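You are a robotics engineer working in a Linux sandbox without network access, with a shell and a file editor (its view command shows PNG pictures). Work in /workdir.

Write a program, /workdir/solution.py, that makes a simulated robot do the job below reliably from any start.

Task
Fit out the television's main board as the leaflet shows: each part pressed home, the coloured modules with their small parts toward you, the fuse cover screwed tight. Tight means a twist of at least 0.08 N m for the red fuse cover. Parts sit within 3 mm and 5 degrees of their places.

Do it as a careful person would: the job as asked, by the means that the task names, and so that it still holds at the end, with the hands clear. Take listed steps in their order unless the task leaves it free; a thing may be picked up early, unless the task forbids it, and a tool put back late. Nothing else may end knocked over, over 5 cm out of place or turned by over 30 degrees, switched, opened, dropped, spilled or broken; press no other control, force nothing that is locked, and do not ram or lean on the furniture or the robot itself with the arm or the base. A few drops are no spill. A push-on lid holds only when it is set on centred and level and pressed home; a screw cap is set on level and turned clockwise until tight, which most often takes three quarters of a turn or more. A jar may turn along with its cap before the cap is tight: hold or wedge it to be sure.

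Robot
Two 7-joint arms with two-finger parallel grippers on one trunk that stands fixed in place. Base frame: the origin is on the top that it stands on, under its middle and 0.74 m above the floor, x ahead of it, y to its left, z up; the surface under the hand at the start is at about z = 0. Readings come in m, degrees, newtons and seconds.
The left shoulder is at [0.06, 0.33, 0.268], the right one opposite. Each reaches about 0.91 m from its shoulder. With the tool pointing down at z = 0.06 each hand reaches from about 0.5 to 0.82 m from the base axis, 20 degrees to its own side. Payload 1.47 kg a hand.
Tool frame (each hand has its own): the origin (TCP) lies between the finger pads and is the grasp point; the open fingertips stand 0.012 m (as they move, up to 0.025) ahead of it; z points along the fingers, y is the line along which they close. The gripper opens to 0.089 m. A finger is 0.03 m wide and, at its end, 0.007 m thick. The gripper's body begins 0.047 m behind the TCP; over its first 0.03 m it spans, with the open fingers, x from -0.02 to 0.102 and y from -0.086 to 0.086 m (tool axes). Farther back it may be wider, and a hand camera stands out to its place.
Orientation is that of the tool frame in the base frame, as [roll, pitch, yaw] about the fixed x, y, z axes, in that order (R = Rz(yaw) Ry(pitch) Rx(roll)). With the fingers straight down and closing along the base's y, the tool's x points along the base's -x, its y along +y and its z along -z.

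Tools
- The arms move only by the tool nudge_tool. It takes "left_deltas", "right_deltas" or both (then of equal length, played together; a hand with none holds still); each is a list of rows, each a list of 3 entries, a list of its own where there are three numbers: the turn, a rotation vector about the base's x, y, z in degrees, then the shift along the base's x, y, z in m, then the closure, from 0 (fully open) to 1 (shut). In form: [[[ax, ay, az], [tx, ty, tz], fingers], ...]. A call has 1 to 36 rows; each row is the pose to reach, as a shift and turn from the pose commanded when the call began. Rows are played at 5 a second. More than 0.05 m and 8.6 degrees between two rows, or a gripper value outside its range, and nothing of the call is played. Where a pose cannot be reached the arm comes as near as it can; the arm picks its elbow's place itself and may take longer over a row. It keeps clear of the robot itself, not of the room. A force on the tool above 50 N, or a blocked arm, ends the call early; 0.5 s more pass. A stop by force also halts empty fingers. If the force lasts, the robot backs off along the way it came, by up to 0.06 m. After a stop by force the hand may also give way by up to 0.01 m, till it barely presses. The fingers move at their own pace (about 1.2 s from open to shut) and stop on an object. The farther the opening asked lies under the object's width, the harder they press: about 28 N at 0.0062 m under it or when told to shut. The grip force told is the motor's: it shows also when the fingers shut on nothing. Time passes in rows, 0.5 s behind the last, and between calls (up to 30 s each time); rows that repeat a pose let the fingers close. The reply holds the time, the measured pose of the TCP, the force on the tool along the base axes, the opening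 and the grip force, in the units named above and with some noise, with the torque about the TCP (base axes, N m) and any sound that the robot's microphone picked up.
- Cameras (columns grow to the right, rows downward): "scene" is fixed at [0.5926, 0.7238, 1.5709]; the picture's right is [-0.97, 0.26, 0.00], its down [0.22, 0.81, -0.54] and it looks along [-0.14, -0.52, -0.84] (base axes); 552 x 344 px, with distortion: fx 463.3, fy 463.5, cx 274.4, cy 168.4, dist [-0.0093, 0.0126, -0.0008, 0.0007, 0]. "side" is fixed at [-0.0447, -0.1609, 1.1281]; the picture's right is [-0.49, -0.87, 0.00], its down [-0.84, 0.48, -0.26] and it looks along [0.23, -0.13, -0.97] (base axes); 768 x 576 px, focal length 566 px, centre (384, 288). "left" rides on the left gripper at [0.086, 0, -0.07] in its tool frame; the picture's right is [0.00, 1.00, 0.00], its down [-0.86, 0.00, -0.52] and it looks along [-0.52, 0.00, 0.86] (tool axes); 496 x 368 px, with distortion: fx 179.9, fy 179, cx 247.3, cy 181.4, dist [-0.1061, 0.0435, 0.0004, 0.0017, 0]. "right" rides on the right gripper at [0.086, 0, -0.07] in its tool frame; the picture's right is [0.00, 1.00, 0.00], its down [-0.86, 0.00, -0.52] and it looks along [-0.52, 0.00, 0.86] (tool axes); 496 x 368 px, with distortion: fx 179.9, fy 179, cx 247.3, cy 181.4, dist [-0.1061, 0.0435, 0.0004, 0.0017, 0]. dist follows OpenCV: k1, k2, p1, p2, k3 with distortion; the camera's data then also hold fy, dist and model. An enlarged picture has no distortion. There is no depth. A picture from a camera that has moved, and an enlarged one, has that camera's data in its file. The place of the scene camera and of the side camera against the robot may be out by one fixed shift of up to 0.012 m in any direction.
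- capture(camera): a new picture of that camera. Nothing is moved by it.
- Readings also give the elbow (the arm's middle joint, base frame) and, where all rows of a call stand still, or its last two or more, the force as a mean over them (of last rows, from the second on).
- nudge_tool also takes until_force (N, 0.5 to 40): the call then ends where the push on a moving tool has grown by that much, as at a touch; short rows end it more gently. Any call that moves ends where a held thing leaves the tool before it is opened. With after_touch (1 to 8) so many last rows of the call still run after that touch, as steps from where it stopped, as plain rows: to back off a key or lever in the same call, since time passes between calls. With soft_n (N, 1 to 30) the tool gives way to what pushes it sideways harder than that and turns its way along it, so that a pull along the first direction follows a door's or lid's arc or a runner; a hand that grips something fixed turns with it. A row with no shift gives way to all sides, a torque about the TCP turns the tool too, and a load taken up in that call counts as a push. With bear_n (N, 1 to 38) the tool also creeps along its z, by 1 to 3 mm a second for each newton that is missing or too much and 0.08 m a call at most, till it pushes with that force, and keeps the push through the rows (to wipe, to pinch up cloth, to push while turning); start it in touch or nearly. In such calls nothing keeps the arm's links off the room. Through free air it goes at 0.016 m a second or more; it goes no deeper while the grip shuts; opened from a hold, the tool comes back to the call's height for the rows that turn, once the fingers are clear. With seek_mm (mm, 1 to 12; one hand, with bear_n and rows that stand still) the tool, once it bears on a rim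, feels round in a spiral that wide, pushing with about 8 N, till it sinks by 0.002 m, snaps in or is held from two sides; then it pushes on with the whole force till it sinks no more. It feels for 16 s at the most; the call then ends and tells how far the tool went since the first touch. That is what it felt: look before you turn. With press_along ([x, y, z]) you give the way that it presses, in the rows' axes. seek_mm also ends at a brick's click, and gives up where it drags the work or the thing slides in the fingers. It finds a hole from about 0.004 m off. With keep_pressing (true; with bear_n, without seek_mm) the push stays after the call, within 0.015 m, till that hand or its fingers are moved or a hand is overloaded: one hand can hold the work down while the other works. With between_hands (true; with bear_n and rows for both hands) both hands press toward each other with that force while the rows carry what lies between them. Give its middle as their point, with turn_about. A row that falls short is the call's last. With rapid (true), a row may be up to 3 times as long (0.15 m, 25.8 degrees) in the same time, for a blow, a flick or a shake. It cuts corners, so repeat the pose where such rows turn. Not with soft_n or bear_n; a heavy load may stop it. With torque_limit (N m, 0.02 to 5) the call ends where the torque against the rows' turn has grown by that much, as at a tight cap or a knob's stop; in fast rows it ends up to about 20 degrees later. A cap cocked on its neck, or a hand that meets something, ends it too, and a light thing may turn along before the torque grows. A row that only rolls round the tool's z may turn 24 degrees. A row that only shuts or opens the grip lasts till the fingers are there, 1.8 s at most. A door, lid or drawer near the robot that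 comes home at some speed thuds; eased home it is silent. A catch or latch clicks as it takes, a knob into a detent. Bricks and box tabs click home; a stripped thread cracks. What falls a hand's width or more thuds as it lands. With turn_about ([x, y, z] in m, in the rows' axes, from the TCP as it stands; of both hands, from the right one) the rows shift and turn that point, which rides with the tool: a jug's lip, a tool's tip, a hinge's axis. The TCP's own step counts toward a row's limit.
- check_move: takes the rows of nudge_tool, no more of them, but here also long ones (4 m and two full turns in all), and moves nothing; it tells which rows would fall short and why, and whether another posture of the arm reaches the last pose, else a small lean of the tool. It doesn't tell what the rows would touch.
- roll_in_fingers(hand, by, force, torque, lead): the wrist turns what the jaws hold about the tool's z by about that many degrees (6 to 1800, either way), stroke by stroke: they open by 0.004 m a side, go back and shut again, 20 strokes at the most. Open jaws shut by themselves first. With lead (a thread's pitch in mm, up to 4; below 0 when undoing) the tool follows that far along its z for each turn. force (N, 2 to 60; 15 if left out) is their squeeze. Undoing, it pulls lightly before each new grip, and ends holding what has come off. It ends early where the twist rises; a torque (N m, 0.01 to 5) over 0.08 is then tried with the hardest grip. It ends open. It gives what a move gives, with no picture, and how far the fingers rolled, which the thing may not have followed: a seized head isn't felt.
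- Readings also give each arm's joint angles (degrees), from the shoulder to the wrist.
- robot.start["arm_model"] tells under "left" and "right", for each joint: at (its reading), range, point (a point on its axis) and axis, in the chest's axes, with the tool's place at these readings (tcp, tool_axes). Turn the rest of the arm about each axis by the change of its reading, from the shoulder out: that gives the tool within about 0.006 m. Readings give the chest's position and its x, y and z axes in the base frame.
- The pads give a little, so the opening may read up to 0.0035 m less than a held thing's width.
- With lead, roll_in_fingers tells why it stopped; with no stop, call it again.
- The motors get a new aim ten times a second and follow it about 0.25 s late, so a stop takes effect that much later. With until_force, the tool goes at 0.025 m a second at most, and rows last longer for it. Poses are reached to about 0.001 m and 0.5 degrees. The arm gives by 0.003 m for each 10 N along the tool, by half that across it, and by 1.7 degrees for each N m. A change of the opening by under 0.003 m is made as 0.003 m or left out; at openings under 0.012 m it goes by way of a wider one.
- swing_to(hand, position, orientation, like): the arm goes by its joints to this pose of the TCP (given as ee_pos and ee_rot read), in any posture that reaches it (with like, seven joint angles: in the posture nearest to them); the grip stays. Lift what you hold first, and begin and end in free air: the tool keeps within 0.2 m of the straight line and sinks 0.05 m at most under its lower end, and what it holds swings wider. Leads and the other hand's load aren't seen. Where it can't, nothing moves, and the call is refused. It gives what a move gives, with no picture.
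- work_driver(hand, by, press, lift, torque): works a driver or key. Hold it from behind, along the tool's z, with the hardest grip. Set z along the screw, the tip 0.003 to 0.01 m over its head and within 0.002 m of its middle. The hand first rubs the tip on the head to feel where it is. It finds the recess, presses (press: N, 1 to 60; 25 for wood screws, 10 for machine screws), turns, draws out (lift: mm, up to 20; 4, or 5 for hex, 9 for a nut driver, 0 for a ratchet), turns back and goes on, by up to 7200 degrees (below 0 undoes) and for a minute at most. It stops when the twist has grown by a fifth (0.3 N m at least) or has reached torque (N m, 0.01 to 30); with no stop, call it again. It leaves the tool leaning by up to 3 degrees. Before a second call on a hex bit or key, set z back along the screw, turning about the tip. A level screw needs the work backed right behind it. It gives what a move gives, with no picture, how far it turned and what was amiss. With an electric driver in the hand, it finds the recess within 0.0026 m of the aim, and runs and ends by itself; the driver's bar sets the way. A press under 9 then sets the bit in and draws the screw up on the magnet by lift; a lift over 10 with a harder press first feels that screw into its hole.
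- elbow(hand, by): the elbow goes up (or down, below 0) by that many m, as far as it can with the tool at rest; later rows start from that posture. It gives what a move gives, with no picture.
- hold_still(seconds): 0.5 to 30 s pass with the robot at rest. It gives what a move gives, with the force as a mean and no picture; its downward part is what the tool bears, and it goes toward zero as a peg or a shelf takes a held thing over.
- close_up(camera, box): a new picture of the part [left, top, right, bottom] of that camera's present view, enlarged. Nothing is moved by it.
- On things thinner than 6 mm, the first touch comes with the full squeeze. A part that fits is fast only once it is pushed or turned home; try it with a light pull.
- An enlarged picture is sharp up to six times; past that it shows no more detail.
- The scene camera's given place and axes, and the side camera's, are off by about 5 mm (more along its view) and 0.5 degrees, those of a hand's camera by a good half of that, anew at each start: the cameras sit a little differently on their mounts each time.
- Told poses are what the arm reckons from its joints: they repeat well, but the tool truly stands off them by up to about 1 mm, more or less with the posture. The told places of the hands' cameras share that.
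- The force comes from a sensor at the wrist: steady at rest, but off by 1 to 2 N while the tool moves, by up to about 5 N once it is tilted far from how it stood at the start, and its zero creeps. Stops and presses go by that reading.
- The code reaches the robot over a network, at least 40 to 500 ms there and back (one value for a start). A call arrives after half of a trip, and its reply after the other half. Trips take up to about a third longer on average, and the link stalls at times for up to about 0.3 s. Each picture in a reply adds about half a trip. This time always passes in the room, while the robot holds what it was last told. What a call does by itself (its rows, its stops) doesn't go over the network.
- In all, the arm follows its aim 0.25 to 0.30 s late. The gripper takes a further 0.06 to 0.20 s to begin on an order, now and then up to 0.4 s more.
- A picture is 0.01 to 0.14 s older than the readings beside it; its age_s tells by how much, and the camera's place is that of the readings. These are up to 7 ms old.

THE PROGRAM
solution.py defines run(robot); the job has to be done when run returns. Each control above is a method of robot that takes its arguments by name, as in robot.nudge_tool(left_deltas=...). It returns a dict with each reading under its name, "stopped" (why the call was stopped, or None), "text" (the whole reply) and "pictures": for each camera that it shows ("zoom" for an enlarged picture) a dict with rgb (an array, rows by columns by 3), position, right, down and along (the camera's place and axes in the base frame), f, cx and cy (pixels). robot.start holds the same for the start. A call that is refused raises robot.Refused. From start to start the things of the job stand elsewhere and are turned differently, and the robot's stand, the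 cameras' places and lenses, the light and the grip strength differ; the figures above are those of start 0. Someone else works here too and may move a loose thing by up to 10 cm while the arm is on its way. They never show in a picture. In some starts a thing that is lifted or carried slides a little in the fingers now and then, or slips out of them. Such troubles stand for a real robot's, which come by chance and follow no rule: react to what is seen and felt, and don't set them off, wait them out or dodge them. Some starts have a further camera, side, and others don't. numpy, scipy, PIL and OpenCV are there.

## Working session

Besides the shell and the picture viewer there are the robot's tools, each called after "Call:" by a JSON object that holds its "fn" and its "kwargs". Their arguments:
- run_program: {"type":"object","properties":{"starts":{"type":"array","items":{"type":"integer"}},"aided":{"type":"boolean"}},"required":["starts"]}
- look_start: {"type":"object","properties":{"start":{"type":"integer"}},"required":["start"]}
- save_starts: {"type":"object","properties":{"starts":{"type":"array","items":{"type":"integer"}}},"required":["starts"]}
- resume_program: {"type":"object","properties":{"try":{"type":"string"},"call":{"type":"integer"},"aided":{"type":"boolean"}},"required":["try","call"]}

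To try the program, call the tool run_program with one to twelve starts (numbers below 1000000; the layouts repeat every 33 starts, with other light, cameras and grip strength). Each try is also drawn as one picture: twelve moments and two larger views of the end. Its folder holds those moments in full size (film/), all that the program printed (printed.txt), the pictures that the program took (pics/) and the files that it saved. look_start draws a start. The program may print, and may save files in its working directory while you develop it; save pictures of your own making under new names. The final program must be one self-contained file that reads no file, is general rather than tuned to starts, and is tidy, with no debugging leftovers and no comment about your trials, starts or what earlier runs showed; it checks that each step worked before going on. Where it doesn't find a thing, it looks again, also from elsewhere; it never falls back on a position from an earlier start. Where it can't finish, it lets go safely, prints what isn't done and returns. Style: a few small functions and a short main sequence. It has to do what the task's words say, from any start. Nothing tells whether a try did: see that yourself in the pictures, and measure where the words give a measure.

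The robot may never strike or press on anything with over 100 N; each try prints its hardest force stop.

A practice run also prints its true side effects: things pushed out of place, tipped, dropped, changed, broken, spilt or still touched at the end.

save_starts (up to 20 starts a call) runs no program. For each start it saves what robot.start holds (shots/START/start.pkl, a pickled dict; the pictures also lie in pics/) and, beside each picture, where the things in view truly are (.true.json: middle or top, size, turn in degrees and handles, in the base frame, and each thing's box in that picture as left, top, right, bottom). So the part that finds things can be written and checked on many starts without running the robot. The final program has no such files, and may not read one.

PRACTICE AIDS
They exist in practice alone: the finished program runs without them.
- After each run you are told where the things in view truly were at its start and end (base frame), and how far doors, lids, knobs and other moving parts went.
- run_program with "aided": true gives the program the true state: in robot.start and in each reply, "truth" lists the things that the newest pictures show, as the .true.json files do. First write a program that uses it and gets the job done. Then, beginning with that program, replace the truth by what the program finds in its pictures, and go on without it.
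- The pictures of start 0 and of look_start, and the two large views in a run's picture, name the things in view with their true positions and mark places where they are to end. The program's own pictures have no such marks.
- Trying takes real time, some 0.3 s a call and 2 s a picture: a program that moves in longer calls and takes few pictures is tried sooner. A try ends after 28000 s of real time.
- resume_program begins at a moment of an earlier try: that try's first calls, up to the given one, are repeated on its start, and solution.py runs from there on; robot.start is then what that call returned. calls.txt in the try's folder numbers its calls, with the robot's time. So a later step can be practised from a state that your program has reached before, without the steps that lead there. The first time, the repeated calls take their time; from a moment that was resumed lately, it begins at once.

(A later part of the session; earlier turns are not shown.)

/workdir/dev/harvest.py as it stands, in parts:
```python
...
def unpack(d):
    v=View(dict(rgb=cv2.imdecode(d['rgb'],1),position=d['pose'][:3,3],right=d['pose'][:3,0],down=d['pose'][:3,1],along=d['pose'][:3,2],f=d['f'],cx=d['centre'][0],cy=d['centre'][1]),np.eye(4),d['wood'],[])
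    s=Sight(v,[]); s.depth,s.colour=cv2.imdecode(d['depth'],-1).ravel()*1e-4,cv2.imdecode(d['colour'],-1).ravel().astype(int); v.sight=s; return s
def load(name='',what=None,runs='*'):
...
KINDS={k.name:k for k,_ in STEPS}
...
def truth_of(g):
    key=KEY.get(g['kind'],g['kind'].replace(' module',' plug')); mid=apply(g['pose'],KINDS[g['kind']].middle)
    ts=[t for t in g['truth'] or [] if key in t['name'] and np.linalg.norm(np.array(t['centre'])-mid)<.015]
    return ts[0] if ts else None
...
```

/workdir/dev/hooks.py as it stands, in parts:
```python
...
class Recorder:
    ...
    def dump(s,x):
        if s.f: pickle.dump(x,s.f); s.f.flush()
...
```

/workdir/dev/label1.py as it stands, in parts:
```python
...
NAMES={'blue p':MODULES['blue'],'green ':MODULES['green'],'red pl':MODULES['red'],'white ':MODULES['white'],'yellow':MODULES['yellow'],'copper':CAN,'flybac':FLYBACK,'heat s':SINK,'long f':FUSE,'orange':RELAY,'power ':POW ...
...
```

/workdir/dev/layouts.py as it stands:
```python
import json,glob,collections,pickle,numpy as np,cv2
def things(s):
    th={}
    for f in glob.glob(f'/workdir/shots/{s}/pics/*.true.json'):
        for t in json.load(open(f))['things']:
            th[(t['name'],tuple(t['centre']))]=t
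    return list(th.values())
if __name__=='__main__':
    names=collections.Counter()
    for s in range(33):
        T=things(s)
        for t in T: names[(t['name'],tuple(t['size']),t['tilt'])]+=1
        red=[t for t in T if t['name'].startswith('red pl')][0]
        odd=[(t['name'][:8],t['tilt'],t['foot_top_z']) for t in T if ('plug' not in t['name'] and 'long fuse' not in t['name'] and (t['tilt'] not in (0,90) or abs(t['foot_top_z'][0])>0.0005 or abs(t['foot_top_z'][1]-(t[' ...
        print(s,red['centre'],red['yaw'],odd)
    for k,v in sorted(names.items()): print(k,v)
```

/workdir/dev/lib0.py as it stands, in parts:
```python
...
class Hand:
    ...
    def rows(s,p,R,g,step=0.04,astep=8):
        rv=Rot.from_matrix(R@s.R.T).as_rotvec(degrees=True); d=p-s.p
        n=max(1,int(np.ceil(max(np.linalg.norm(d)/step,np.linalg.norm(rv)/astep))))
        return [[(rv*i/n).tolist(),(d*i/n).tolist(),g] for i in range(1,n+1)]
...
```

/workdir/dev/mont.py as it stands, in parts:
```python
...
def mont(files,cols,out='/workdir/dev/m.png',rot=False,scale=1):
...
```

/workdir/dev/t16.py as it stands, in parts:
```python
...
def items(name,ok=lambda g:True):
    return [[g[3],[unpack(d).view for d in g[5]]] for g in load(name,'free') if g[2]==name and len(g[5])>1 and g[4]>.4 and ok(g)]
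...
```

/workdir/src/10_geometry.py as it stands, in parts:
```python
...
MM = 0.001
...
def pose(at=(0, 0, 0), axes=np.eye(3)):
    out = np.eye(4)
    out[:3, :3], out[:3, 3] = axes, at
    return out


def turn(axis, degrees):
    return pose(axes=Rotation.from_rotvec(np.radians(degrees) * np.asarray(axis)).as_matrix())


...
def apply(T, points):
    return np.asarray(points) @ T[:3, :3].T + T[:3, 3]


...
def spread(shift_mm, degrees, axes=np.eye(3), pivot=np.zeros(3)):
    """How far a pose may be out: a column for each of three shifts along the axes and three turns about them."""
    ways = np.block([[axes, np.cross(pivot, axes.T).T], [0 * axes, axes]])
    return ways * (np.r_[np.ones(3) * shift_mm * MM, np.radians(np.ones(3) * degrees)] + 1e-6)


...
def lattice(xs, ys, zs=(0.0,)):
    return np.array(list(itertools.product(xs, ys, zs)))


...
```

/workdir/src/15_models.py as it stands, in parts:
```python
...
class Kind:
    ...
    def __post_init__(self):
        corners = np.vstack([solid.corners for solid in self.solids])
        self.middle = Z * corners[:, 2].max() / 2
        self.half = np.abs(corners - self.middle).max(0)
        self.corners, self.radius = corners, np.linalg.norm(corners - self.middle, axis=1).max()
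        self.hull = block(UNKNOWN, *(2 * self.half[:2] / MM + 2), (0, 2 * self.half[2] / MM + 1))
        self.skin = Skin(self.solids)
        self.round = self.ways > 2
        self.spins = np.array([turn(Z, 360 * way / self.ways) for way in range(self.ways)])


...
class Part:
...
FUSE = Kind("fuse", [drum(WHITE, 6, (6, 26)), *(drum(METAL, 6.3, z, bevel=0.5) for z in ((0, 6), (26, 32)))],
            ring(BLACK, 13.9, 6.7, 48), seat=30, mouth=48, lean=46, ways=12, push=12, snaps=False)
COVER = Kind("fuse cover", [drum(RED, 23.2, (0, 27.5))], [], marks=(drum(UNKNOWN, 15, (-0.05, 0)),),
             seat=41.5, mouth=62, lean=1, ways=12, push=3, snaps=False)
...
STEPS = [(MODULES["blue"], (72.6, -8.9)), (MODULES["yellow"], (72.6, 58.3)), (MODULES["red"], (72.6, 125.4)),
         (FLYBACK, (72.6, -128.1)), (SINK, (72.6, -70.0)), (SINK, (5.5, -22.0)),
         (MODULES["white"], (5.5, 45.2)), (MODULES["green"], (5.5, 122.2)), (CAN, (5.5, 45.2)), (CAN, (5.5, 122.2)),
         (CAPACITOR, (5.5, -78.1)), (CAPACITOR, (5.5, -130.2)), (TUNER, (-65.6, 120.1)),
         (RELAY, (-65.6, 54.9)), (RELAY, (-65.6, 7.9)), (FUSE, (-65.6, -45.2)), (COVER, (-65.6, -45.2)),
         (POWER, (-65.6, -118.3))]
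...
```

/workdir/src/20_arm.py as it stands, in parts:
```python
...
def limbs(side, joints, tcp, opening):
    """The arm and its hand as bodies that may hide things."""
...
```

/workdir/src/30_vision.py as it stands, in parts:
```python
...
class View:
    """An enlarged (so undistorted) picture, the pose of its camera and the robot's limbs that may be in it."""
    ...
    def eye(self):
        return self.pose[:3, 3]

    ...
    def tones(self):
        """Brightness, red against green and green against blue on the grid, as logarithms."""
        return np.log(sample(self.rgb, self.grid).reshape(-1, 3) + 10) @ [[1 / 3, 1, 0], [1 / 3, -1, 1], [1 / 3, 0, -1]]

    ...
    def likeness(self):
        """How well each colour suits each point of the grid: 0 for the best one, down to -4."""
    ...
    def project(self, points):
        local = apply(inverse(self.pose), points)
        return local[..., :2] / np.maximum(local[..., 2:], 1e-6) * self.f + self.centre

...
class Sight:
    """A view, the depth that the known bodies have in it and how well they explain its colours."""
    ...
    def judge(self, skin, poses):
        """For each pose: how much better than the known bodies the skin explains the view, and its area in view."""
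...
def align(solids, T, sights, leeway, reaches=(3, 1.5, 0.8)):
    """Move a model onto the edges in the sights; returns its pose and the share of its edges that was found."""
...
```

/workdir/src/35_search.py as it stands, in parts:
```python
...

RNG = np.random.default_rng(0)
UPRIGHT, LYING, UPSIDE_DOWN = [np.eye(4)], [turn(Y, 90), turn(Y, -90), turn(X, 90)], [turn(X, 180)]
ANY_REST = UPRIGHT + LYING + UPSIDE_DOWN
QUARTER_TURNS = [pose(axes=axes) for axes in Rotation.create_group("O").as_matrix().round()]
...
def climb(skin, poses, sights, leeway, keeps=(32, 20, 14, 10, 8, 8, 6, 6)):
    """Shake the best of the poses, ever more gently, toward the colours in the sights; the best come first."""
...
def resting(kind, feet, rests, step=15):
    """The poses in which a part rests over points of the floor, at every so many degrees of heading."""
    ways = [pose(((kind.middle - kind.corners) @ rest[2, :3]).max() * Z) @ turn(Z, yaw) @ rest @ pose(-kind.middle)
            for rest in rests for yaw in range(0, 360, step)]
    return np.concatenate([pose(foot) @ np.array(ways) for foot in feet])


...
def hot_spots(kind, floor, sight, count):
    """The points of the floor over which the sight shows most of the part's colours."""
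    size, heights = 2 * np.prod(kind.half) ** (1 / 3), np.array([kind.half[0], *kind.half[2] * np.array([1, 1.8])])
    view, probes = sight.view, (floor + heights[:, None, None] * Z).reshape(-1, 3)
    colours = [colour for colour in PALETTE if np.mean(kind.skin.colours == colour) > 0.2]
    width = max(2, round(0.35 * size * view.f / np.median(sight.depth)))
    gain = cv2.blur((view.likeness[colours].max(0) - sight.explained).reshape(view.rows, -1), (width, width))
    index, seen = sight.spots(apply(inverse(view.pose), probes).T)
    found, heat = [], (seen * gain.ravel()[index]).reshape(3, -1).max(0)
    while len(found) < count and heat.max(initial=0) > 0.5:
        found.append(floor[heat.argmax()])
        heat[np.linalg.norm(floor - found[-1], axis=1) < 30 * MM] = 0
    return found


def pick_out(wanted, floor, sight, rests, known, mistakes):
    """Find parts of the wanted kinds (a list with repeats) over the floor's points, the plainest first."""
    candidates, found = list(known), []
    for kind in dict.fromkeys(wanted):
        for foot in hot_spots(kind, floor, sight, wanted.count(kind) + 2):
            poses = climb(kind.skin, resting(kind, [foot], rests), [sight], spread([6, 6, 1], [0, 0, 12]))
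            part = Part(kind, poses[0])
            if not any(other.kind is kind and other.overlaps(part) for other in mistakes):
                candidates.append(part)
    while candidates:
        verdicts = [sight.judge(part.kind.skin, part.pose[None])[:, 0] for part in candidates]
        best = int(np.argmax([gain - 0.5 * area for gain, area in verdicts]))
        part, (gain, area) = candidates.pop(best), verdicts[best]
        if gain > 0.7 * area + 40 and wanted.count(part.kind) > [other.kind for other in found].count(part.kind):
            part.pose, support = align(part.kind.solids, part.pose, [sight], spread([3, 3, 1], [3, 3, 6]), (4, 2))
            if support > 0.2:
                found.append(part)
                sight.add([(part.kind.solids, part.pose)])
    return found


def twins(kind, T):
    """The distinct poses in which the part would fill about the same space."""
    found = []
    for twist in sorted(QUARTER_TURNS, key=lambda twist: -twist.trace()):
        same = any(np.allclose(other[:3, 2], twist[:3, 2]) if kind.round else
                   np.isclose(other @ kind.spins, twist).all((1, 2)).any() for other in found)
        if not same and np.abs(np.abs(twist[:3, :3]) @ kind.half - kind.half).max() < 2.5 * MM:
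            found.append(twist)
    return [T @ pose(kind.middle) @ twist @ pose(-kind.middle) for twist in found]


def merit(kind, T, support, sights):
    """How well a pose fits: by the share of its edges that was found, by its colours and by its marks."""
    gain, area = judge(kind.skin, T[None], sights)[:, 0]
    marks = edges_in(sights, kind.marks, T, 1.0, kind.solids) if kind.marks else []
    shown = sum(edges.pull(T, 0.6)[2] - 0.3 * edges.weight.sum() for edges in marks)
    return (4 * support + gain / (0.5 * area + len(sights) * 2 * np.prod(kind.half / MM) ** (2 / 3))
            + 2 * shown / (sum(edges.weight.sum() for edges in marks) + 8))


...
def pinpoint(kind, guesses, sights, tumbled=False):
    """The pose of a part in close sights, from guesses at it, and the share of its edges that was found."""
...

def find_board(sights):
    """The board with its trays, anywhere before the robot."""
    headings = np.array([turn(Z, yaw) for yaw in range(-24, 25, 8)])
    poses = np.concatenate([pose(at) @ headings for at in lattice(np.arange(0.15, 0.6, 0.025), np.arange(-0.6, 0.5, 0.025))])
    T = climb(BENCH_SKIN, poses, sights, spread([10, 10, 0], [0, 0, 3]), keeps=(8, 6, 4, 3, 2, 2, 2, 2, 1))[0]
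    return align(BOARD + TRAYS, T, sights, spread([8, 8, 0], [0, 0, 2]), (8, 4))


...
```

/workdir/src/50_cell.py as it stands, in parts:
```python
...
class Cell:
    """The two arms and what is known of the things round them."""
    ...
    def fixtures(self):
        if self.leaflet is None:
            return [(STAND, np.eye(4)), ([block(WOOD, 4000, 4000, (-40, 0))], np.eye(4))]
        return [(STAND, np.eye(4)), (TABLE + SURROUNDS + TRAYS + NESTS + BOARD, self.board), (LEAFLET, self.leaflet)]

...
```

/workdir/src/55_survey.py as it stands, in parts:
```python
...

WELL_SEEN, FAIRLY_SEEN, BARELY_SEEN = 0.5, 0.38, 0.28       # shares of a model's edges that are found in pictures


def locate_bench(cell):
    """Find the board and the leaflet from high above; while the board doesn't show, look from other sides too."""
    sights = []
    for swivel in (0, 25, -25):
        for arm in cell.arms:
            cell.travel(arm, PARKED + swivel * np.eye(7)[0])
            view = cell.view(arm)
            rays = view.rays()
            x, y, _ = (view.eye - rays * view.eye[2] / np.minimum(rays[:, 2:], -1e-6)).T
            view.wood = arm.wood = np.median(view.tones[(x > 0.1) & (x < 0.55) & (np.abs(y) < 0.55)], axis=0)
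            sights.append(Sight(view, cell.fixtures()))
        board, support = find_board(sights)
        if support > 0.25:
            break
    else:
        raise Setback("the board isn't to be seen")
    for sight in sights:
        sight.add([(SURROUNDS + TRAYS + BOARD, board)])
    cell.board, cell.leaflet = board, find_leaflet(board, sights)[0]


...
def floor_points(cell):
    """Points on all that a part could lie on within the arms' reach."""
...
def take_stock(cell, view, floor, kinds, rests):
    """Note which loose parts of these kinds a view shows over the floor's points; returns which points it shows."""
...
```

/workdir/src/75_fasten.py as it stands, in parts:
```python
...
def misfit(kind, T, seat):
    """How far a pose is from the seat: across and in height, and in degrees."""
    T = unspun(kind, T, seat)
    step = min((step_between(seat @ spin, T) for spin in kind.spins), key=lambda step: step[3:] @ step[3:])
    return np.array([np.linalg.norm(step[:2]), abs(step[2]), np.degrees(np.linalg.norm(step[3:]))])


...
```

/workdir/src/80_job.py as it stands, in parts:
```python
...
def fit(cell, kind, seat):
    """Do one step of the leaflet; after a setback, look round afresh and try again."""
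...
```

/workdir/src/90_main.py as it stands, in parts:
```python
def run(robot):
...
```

```bash
cd /workdir && export OMP_NUM_THREADS=1 OPENBLAS_NUM_THREADS=1; cat > dev/looks.py <<'E'
from core import *
from label1 import NAMES
from cover import Fake
def read(run):
    h=open(run+'/looks.pkl','rb'); out=[]
    while True:
        try: out.append(pickle.load(h))
        except (EOFError,pickle.UnpicklingError): break
    truth={}
    for d in out:
        for t in d['truth']:
            if t['name'][:6] in NAMES: truth[tuple(np.round(t['centre'],2))]=(NAMES[t['name'][:6]],np.array(t['centre']))
    return out,list(truth.values())
def view_of(d):
    P=d['pose']; return View(dict(rgb=cv2.imdecode(d['rgb'],1),position=P[:3,3],right=P[:3,0],down=P[:3,1],along=P[:3,2],f=d['f'],cx=d['centre'][0],cy=d['centre'][1]),np.eye(4),d['wood'],[b for a in d['arms'] for b in limbs(*a)])
def cell_of(d):
    c=Cell(Fake); c.board,c.leaflet=d['board'],d['leaflet']; return c
def test(run):
    looks,truth=read(run); floor=floor_points(cell_of(looks[0])); rows=[]
    for d in looks:
        if d['rack']: continue
        c=cell_of(d); v=view_of(d); mods=[Part(k,pose(p)@turn(Z,0)@pose(-k.middle)) for k,p in truth if 'module' in k.name or k is FUSE]; c.parts=list(mods)
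        shown=take_stock(c,v,floor,[k for k,_ in STEPS if k not in [m.kind for m in mods]],ANY_REST)
        bare=Sight(v,c.fixtures()); found=[p for p in c.parts if p not in mods]
        for p in found:
            t=[(k,np.linalg.norm(q-p.middle)) for k,q in truth if np.linalg.norm(q-p.middle)<.022]
            g,a=bare.judge(p.kind.skin,p.pose[None])[:,0]; sup=align(p.kind.solids,p.pose,[bare],spread(1,2),(2,))[1]
            rows.append((run[5:],d['call'],p.kind.name,'ok' if t and t[0][0] is p.kind else 'WRONG '+t[0][0].name if t else 'cover' if p.kind is COVER else 'FALSE',g/(a+1),a,sup,t[0][1]*1e3 if t else 0,(p.middle*1e3).round()))
        for k,q in truth:
            if k not in [m.kind for m in mods] and not any(p.kind is k and np.linalg.norm(q-p.middle)<.022 for p in found):
                near=np.linalg.norm((floor-q)[:,:2],axis=1)<.008
                if shown[near].mean()>.5: rows.append((run[5:],d['call'],k.name,'MISSED',0,0,0,0,(q*1e3).round()))
    return rows
if __name__=='__main__':
    from multiprocessing import Pool
    t=time.time(); rows=sum(Pool(2).map(test,[r for a in sys.argv[1:] for r in sorted(glob.glob(f'runs/{a}*'))],1),[]); print('time',time.time()-t)
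    for name in dict.fromkeys(k.name for k,_ in STEPS):
        T=np.array([r[4:8] for r in rows if r[2]==name and r[3] in('ok','cover')])
        if len(T): print('%-20s n=%3d'%(name,len(T)),'g/a',np.percentile(T[:,0],[0,5,50]),'sup',np.percentile(T[:,2],[0,5,50]),'err',np.percentile(T[:,3],[50,95,100]).round(1))
    for r in rows:
        if r[3] not in('ok','cover'): print(*r[:4],'%.2f %.0f %.2f'%r[4:7],r[8])
E
python3 dev/looks.py 021
```

```text
time 48.257320165634155
flyback transformer  n= 31 g/a [1.91 2.6  3.02] sup [0.31 0.35 0.56] err [ 2.5  7.7 20.9]
heat sink            n= 23 g/a [2.37 3.06 3.71] sup [0.28 0.3  0.39] err [ 2.3 14.4 19.9]
shield can           n= 42 g/a [1.89 2.86 3.45] sup [0.43 0.49 0.82] err [ 2.2  6.  20.3]
capacitor            n= 47 g/a [0.99 1.86 2.52] sup [0.28 0.38 0.67] err [ 2.9 12.7 17.1]
tuner                n= 21 g/a [2.4  2.43 3.11] sup [0.36 0.41 0.66] err [2.1 4.7 6.7]
relay                n= 45 g/a [0.25 1.89 3.03] sup [0.23 0.31 0.56] err [ 3.  13.3 14.6]
fuse cover           n= 23 g/a [2.9  3.24 3.67] sup [0.41 0.62 0.8 ] err [0. 0. 0.]
power transformer    n= 26 g/a [1.36 1.51 2.16] sup [0.2  0.2  0.49] err [ 4.7  8.9 12.1]
021_start0 42 heat sink FALSE 3.00 1095 0.56 [ 457. -363.    9.]
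021_start0 42 flyback transformer FALSE 2.36 187 0.26 [ 329. -483.   60.]
021_start0 42 tuner FALSE 0.66 1031 0.40 [ 298. -182.   54.]
021_start0 51 flyback transformer FALSE 1.06 2614 0.31 [ 438. -347.   21.]
021_start0 51 heat sink FALSE 1.85 359 0.32 [ 372. -146.   44.]
021_start0 65 flyback transformer WRONG capacitor 1.12 1699 0.23 [ 336. -502.   16.]
021_start0 76 heat sink WRONG relay 2.17 339 0.28 [ 563. -548.   17.]
021_start0 76 relay MISSED 0.00 0 0.00 [ 556. -543.    9.]
021_start0 80 relay MISSED 0.00 0 0.00 [  94. -433.    9.]
021_start0 89 heat sink FALSE 3.61 1213 0.56 [ 456. -362.    7.]
021_start0 89 tuner FALSE 1.18 1053 0.45 [ 368. -280.   52.]
021_start0 111 power transformer WRONG flyback transformer 2.81 2153 0.24 [ 522. -662.   18.]
021_start0 111 flyback transformer FALSE 2.87 882 0.54 [ 132. -678.   32.]
021_start0 111 fuse cover WRONG flyback transformer 0.61 829 0.20 [ 513. -664.   14.]
021_start12 45 heat sink FALSE 1.02 355 0.27 [ 291. -100.   43.]
021_start12 51 shield can FALSE 3.82 2814 0.37 [456. 122.  13.]
021_start12 54 flyback transformer FALSE 2.61 975 0.29 [ 456. -250.   31.]
021_start15 43 tuner FALSE 1.95 236 0.28 [492. 106.  25.]
021_start15 48 heat sink FALSE 3.93 1175 0.33 [512. 110.   9.]
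021_start15 56 flyback transformer WRONG tuner 0.87 952 0.44 [312. 319.  37.]
021_start15 70 flyback transformer WRONG capacitor 1.20 601 0.30 [ 420. -464.   29.]
021_start15 90 flyback transformer WRONG power transformer 1.95 1138 0.44 [211. 102.  28.]
021_start15 108 heat sink FALSE 0.96 734 0.24 [412. -95.  47.]
021_start18 47 heat sink FALSE 1.95 672 0.23 [463. 144.  43.]
021_start18 47 heat sink MISSED 0.00 0 0.00 [484. 163.   9.]
021_start18 51 heat sink FALSE 1.32 363 0.36 [259. 211.  44.]
021_start18 55 tuner FALSE 1.30 1029 0.29 [318. -61.  47.]
021_start18 55 power transformer WRONG relay 0.88 165 0.25 [ 431. -231.   24.]
021_start18 58 tuner FALSE 1.45 461 0.31 [482. 124.  28.]
021_start18 58 power transformer WRONG relay 0.98 478 0.35 [ 440. -232.   22.]
021_start18 62 heat sink FALSE 1.83 639 0.26 [468. 185.  43.]
021_start18 62 heat sink MISSED 0.00 0 0.00 [484. 163.   9.]
021_start18 66 flyback transformer WRONG capacitor 2.34 544 0.48 [ 493. -132.   32.]
021_start2 44 tuner FALSE 1.89 1051 0.35 [338. 110.  50.]
021_start2 44 heat sink FALSE 1.74 361 0.21 [336. 147.  46.]
021_start2 53 tuner WRONG heat sink 3.24 838 0.75 [481. -36.   7.]
021_start2 53 heat sink FALSE 2.37 751 0.72 [291. -24.  45.]
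021_start2 64 heat sink FALSE 3.86 1251 0.30 [ 494. -306.    8.]
021_start2 64 flyback transformer FALSE 1.18 485 0.28 [ 368. -193.   36.]
021_start2 77 heat sink FALSE 3.17 506 0.46 [ 506. -302.   16.]
021_start22 46 capacitor FALSE 1.14 1592 0.31 [ 247. -262.   43.]
021_start22 46 heat sink FALSE 3.22 572 0.38 [ 415. -179.   43.]
021_start22 49 heat sink FALSE 3.54 1246 0.40 [ 440. -202.    9.]
021_start22 49 tuner FALSE 0.72 1054 0.28 [ 407. -185.   51.]
021_start22 66 heat sink FALSE 1.94 364 0.33 [323. -94.  44.]
021_start26 42 tuner FALSE 2.60 1051 0.36 [312.  27.  52.]
021_start26 42 heat sink FALSE 1.50 608 0.18 [310.  69.  43.]
021_start26 46 tuner FALSE 0.98 843 0.33 [320.  89.  56.]
021_start26 46 heat sink FALSE 0.92 364 0.23 [307.  91.  43.]
021_start26 61 heat sink FALSE 2.07 637 0.29 [356.  18.  43.]
021_start26 64 power transformer FALSE 1.11 891 0.21 [ 685. -245.   22.]
021_start30 48 power transformer WRONG flyback transformer 2.14 1107 0.31 [172. -30.  22.]
021_start30 48 heat sink FALSE 3.40 440 0.24 [ 527. -204.   18.]
021_start30 56 tuner FALSE 1.40 1044 0.29 [327. -58.  52.]
021_start30 62 heat sink FALSE 3.49 1199 0.53 [ 541. -224.    9.]
021_start30 73 heat sink FALSE 2.78 1184 0.59 [ 540. -224.   10.]
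021_start30 73 flyback transformer WRONG power transformer 2.46 1196 0.35 [ 492. -291.   30.]
021_start30 73 shield can WRONG power transformer 0.59 837 0.17 [ 475. -309.   26.]
021_start4 44 flyback transformer WRONG power transformer 2.27 2023 0.22 [ 136. -101.   28.]
021_start4 49 heat sink FALSE 3.92 473 0.48 [435. 188.  21.]
021_start4 64 power transformer MISSED 0.00 0 0.00 [ 133. -112.   18.]
021_start4 87 heat sink MISSED 0.00 0 0.00 [457. -27.   9.]
021_start4 100 power transformer FALSE 2.02 1599 0.32 [731. -61.  20.]
021_start4 114 heat sink FALSE 1.54 352 0.52 [209. 147.  47.]
021_start4 114 heat sink FALSE 1.22 338 0.38 [210. 177.  46.]
021_start4 118 heat sink WRONG relay 1.76 457 0.35 [ 502. -245.   16.]
021_start4 118 heat sink MISSED 0.00 0 0.00 [ 453. -341.    9.]
021_start6 43 heat sink FALSE 3.51 506 0.26 [ 503. -171.   15.]
021_start6 43 tuner FALSE 1.97 1046 0.28 [335. 112.  48.]
021_start6 43 heat sink FALSE 2.06 751 0.18 [336. 130.  43.]
021_start6 43 heat sink MISSED 0.00 0 0.00 [240. -35.   9.]
021_start6 48 flyback transformer WRONG power transformer 2.25 2056 0.31 [501.  55.  28.]
021_start6 48 power transformer WRONG flyback transformer 1.90 915 0.37 [218.  64.  17.]
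021_start6 52 tuner WRONG heat sink 2.32 1284 0.35 [251. -32.   9.]
021_start6 52 relay MISSED 0.00 0 0.00 [131. -53.   9.]
021_start6 52 heat sink MISSED 0.00 0 0.00 [240. -35.   9.]
021_start6 60 heat sink FALSE 2.78 1111 0.39 [ 514. -187.    7.]
021_start6 67 heat sink FALSE 2.57 791 0.69 [ 512. -191.   10.]
021_start6 77 heat sink FALSE 3.30 1176 0.53 [ 512. -188.    9.]
021_start6 105 flyback transformer FALSE 1.66 615 0.23 [242. -34.  32.]
021_start9 45 tuner FALSE 2.11 1055 0.30 [218.  53.  51.]
021_start9 45 heat sink FALSE 2.72 338 0.26 [217. 143.  46.]
021_start9 45 heat sink FALSE 1.15 364 0.05 [218.  21.  46.]
021_start9 53 heat sink FALSE 1.18 711 0.36 [337. -20.  46.]
021_start9 58 heat sink FALSE 3.28 1215 0.45 [  53. -138.    7.]
021_start9 66 flyback transformer WRONG relay 1.18 946 0.20 [ 228. -127.   23.]
021_start9 69 flyback transformer WRONG power transformer 2.93 1564 0.33 [ 393. -297.   27.]
```

```bash
cd /workdir && export OMP_NUM_THREADS=1 OPENBLAS_NUM_THREADS=1; cat > dev/t31.py <<'E'
from looks import *
COL=np.array([(120,160,190),(80,70,70),(40,130,200),(230,230,200),(0,0,0),(180,180,180),(255,255,255),(0,0,220),(0,120,255),(60,110,160),(0,230,230),(0,180,0),(200,60,0),(255,0,255)],np.uint8)
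ims=[]
for a in sys.argv[1:]:
    run,call=a.split(':'); looks,truth=read('runs/'+run); d=[d for d in looks if d['call']==int(call)][0]; v=view_of(d); c=cell_of(d); s=Sight(v,c.fixtures())
    up=lambda x:cv2.resize(x.reshape(v.rows,v.columns,-1),tuple(v.size),interpolation=cv2.INTER_NEAREST)
    lab=COL[v.likeness[:-1].argmax(0)]; lab[s.explained>-1]=(COL[s.colour][s.explained>-1]*.3+70).astype(np.uint8)
    ims+=[v.rgb[...,::-1].astype(np.uint8),up(lab)]; print(a,v.wood,v.size)
mont(ims,4)
E
python3 dev/t31.py 021_start0:76 021_start0:80 021_start6:52 021_start4:118 021_start4:64 021_start6:43
```

```text
021_start0:76 [4.91 0.18 0.24] [496 369]
021_start0:80 [4.91 0.18 0.24] [496 369]
021_start6:52 [4.83 0.14 0.27] [496 369]
021_start4:118 [4.86 0.12 0.19] [496 369]
021_start4:64 [4.86 0.12 0.19] [496 369]
021_start6:43 [4.83 0.14 0.27] [496 369]
```

View /workdir/dev/m.png

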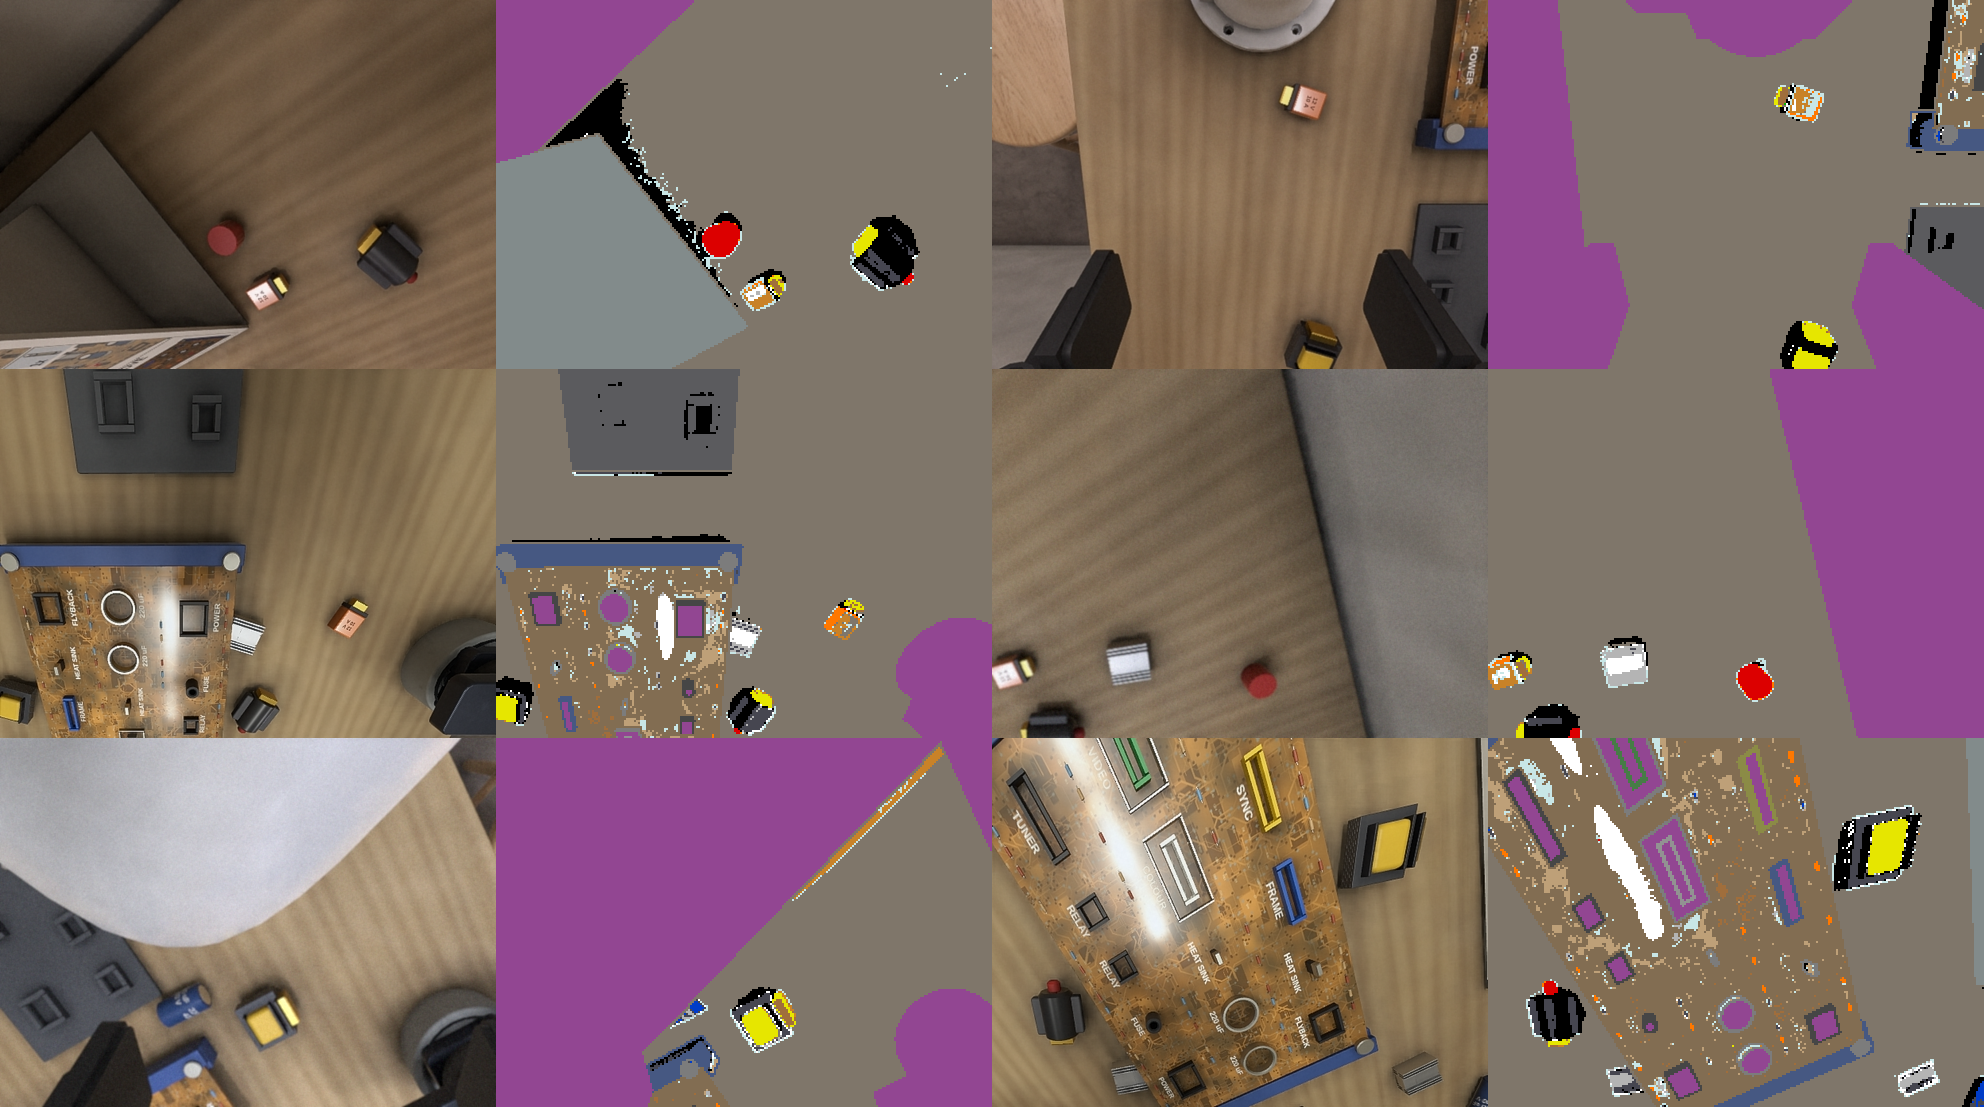

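```bash
cd /workdir && export OMP_NUM_THREADS=1 OPENBLAS_NUM_THREADS=1; cat > dev/edit.py <<'E'
def sub(f,a,b):
    s=open('/workdir/src/'+f).read(); assert s.count(a)==1,(f,a,s.count(a)); open('/workdir/src/'+f,'w').write(s.replace(a,b))
def between(f,a,b,new):
    s=open('/workdir/src/'+f).read(); i=s.index(a); j=s.index(b,i) if b else len(s); open('/workdir/src/'+f,'w').write(s[:i]+new+s[j:])
E
cat > dev/t32.py <<'E'
from looks import *
out=[]
for run,call,at in (('021_start0',76,(556,-543,18)),('021_start0',80,(94,-433,18)),('021_start6',52,(131,-53,18)),('021_start4',118,(498,-247,18))):
    d=[d for d in read('runs/'+run)[0] if d['call']==call][0]; v=view_of(d); px=v.project(np.array(at)*MM+lattice((-4,0,4),(-4,0,4))*MM); i=(px[:,1]//2*v.columns+px[:,0]//2).astype(int)
    t=v.tones[i]-v.wood; print(np.median(t,0),t.std(0))
E
python3 dev/t32.py
cd dev && python3 - <<'E'
from edit import *
between('35_search.py','def pick_out','def twins','''def pick_out(kinds, floor, sight, rests, visited):
    """The plainest sign of a part of these kinds over the floor's points, away from the visited places; or None."""
    best, found = 40, None
    for place in visited:
        floor = floor[np.linalg.norm(floor[:, :2] - place[:2], axis=1) > 15 * MM]
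    for kind in kinds:
        for foot in hot_spots(kind, floor, sight, 2):
            T = climb(kind.skin, resting(kind, [foot], rests), [sight], spread([6, 6, 1], [0, 0, 12]))[0]
            gain, area = sight.judge(kind.skin, T[None])[:, 0]
            if gain - 0.8 * area > best and all(np.linalg.norm(apply(T, kind.middle) - place) > 15 * MM for place in visited):
                best, found = gain - 0.8 * area, Part(kind, T)
    return found


''')
sub('35_search.py','def find_board(','''def recognise(kinds, guess, feet, sights):
    """The part, of one of the kinds, that close sights show where the guess is or over the feet; or None."""
    starts = {kind: np.concatenate([guess.pose[None], resting(kind, feet, ANY_REST)]) for kind in kinds}
    gains = {kind: judge(kind.skin, climb(kind.skin, poses, sights, spread([6, 6, 3], [4, 4, 12])), sights)[0].max()
             for kind, poses in starts.items()}
    most, fits = max(*gains.values(), 1), []

    def score(fit):
        return merit(*fit, sights) + 3 * judge(fit[0].skin, fit[1][None], sights)[0, 0] / most

    for tumbled in (False, True):
        fits += [(kind, *pinpoint(kind, starts[kind], sights, tumbled))
                 for kind in sorted(kinds, key=gains.get)[-3:] if gains[kind] > 0.5 * most]
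        if not fits:
            return None
        kind, T, support = max(fits, key=score)
        if support > WELL_SEEN:
            break
    gain, area = judge(kind.skin, T[None], sights)[:, 0]
    plain = gain > max(0.8 * area, 1.5 * len(sights) * kind.bulk) and support + 0.1 * min(3, gain / area) > WELL_SEEN
    return Part(kind, T) if plain and apply(T, kind.corners)[:, 2].min() > -4 * MM else None


def find_board(''')
sub('35_search.py',"len(sights) * 2 * np.prod(kind.half / MM) ** (2 / 3))","0.5 * len(sights) * kind.bulk)")
sub('35_search.py',"RNG = np.random.default_rng(0)\n","RNG = np.random.default_rng(0)\nWELL_SEEN, BARELY_SEEN = 0.52, 0.28       # shares of a model's edges that are found in pictures\n")
between('55_survey.py','WELL_SEEN, FAIRLY','def locate_bench','')
sub('15_models.py',"        self.round = self.ways > 2\n","        self.round = self.ways > 2\n        self.bulk = np.prod(2 * self.half / MM) ** (2 / 3)      # about the area of one side, in square mm\n")
sub('35_search.py',"    size, heights = 2 * np.prod(kind.half) ** (1 / 3), np.array(","    size, heights = np.sqrt(kind.bulk) * MM, np.array(")
E
cd ..; cat > dev/t33.py <<'E'
from harvest import *
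def test(g):
    k=KINDS[g['kind']]; ss=[unpack(d) for d in g['sights']]; t=truth_of(g); guess=Part(k,g['guess']); log=[]
    p0=pinpoint
    def pp(kind,*a):
        r=p0(kind,*a); ga=judge(kind.skin,r[0][None],ss)[:,0]; log.append((kind.name[:7],round(r[1],2),round(merit(kind,*r,ss),1),round(ga[0]),round(ga[0]/(ga[1]+1),1),round(ga[0]/len(ss)/kind.bulk,1))); return r
    G=recognise.__globals__; G['pinpoint']=pp; t0=time.process_time()
    z=apply(g['pose'],k.corners)[:,2].min(); r=recognise(list(KINDS.values()),guess,[guess.middle*[1,1,0]+Z*(0 if z<.004 else .006 if z<.012 else .029)],ss); G['pinpoint']=p0
    same=r and r.kind is k
    return g['run'],g['call'],k.name,bool(t),r.kind.name if r else None,misfit(k,r.pose,g['pose'])*[1e3,1e3,1] if same else None,[tuple(map(lambda x:x if isinstance(x,str) else float(x),l)) for l in log],time.process_time()-t0
if __name__=='__main__':
    from multiprocessing import Pool
    D=load('','free',sys.argv[1]); R=Pool(2).map(test,D,4); pickle.dump(R,open('/tmp/R.pkl','wb'))
    print(len(R),'cpu',np.percentile([r[-1] for r in R],[50,100]))
    for r in R:
        if r[4]!=r[2] or (r[5]>[2,2,8]).any() or (not r[3] and max(l[1] for l in r[6])<.45): print(*r[:6],r[6][-6:] if r[4] or r[3] else '')
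E
time python3 dev/t33.py '017*'
```

```text
[ 0.45 -0.08 -0.21] [0.17 0.09 0.04]
[ 0.38 -0.04 -0.18] [0.23 0.09 0.04]
[ 0.33  0.13 -0.08] [0.23 0.06 0.06]
[ 0.64 -0.1  -0.2 ] [0.07 0.04 0.01]
225 cpu [1.27 3.77]
017_start0 261 heat sink False None None 
017_start0 295 heat sink False tuner None [('white m', 0.35, 4.9, 11198.0, 2.4, 6.2), ('tuner', 0.6, 6.8, 15532.0, 3.4, 6.1)]
017_start0 370 heat sink True None None [('heat si', 0.54, 3.9, 1853.0, 2.9, 1.3)]
017_start0 828 relay True None None [('relay', 0.4, 5.9, 5778.0, 3.8, 5.0), ('relay', 0.34, 5.6, 5837.0, 3.7, 5.1)]
017_start0 1086 relay False None None 
017_start0 1164 relay False None None 
017_start0 1211 relay False None None 
017_start0 1211 relay False None None 
017_start0 1256 relay False None None 
017_start0 1303 relay False None None 
017_start0 1329 relay False None None 
017_start0 1475 relay False None None 
017_start0 1630 relay False None None 
017_start1 69 blue module True capacitor None [('blue mo', 0.39, 5.4, 9898.0, 3.0, 5.5), ('capacit', 0.29, 5.1, 9543.0, 3.1, 5.5), ('blue mo', 0.39, 5.4, 9874.0, 3.0, 5.5), ('capacit', 0.45, 5.7, 9538.0, 3.0, 5.5)]
017_start1 306 heat sink False None None 
017_start1 374 heat sink True None None [('heat si', 0.74, 4.6, 1636.0, 2.6, 1.1)]
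017_start1 435 heat sink True None None [('heat si', 0.52, 3.8, 1830.0, 3.0, 1.3)]
017_start1 441 heat sink True None None [('heat si', 0.51, 3.9, 3865.0, 3.1, 1.3), ('heat si', 0.51, 3.9, 3865.0, 3.1, 1.3)]
017_start1 515 white module False None None 
017_start1 610 white module False None None 
017_start1 639 white module False None None 
017_start1 674 white module False None None 
017_start1 706 white module False None None 
017_start1 744 white module False None None 
017_start1 883 white module False None None 
017_start1 919 white module True white module [7.18 0.67 9.62] [('tuner', 0.42, 3.4, 4123.0, 1.9, 1.6), ('white m', 0.34, 5.0, 9390.0, 2.8, 5.2), ('tuner', 0.23, 2.8, 4281.0, 2.1, 1.7), ('white m', 0.4, 5.2, 9468.0, 2.8, 5.3)]
017_start2 301 heat sink True None None [('heat si', 0.71, 4.4, 1674.0, 2.7, 1.2)]
017_start2 370 heat sink False None None 
017_start2 430 white module False tuner None [('yellow ', 0.25, 3.6, 7433.0, 1.9, 4.1), ('tuner', 0.54, 5.7, 12364.0, 2.8, 4.9), ('white m', 0.29, 5.4, 13258.0, 3.0, 7.4)]
017_start2 464 white module False None None 
017_start2 492 white module False None None 
017_start2 532 white module False None None 
017_start2 606 white module False None None 
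017_start2 642 white module False None None 
017_start2 669 white module False None None 
017_start2 792 white module False None None 
017_start3 168 flyback transformer True flyback transformer [ 0.98  1.16 34.65] [('power t', 0.18, 4.2, 13586.0, 3.1, 4.0), ('flyback', 0.42, 5.3, 17056.0, 3.2, 4.3), ('power t', 0.18, 4.5, 14211.0, 3.4, 4.2), ('flyback', 0.35, 5.1, 18926.0, 3.1, 4.8)]
017_start3 283 heat sink True None None [('heat si', 0.7, 4.5, 1825.0, 2.9, 1.3)]
017_start3 372 heat sink True None None [('heat si', 0.68, 4.4, 1795.0, 2.9, 1.2)]
017_start3 417 white module True white module [6.67 0.72 8.6 ] [('tuner', 0.41, 3.3, 3841.0, 1.8, 1.5), ('white m', 0.46, 5.4, 9153.0, 2.7, 5.1), ('tuner', 0.28, 2.1, 3760.0, 0.8, 1.5), ('white m', 0.39, 4.6, 8016.0, 2.3, 4.4)]
017_start4 286 heat sink True None None [('heat si', 0.48, 3.7, 1828.0, 2.9, 1.3), ('heat si', 0.48, 3.8, 1961.0, 3.1, 1.3)]
017_start4 348 heat sink False None None 
017_start4 491 heat sink False None None 
017_start4 580 heat sink False None None 
017_start4 684 heat sink True None None [('heat si', 0.59, 4.3, 1980.0, 3.2, 1.4)]
017_start4 729 white module True white module [6.78 0.81 9.1 ] [('white m', 0.45, 5.5, 9822.0, 2.9, 5.5), ('white m', 0.38, 5.4, 10093.0, 3.0, 5.6)]
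017_start4 1484 fuse cover False fuse cover [0.04 0.02 0.07] [('fuse co', 0.44, 6.2, 9539.0, 3.8, 5.2), ('fuse co', 0.44, 6.2, 9535.0, 3.8, 5.2)]
017_start5 357 flyback transformer True flyback transformer [ 0.02  0.18 13.37] [('white m', 0.12, 3.3, 8596.0, 2.0, 4.8), ('power t', 0.09, 3.0, 10379.0, 2.3, 3.0), ('flyback', 0.44, 4.6, 13142.0, 2.4, 3.3), ('white m', 0.12, 3.7, 9483.0, 2.3, 5.3), ('power t', 0.08, 3.1, 10296.0, 2.5, 3.0), ('flyback', 0.52, 5.1, 13834.0, 2.7, 3.5)]
017_start5 503 heat sink True None None [('heat si', 0.6, 4.1, 1767.0, 2.8, 1.2)]
017_start5 564 heat sink False None None 
017_start5 1136 capacitor True None None [('red mod', 0.22, 1.4, 754.0, 0.5, 0.4), ('capacit', 0.74, 4.2, 2003.0, 1.3, 1.2), ('blue mo', 0.34, 3.3, 3017.0, 2.2, 1.7), ('red mod', 0.34, 2.0, 1008.0, 0.8, 0.6), ('capacit', 0.73, 4.0, 1860.0, 1.2, 1.1), ('blue mo', 0.38, 3.7, 3224.0, 2.9, 1.8)]
real	2m43.918s
user	5m14.698s
sys	0m4.573s
```

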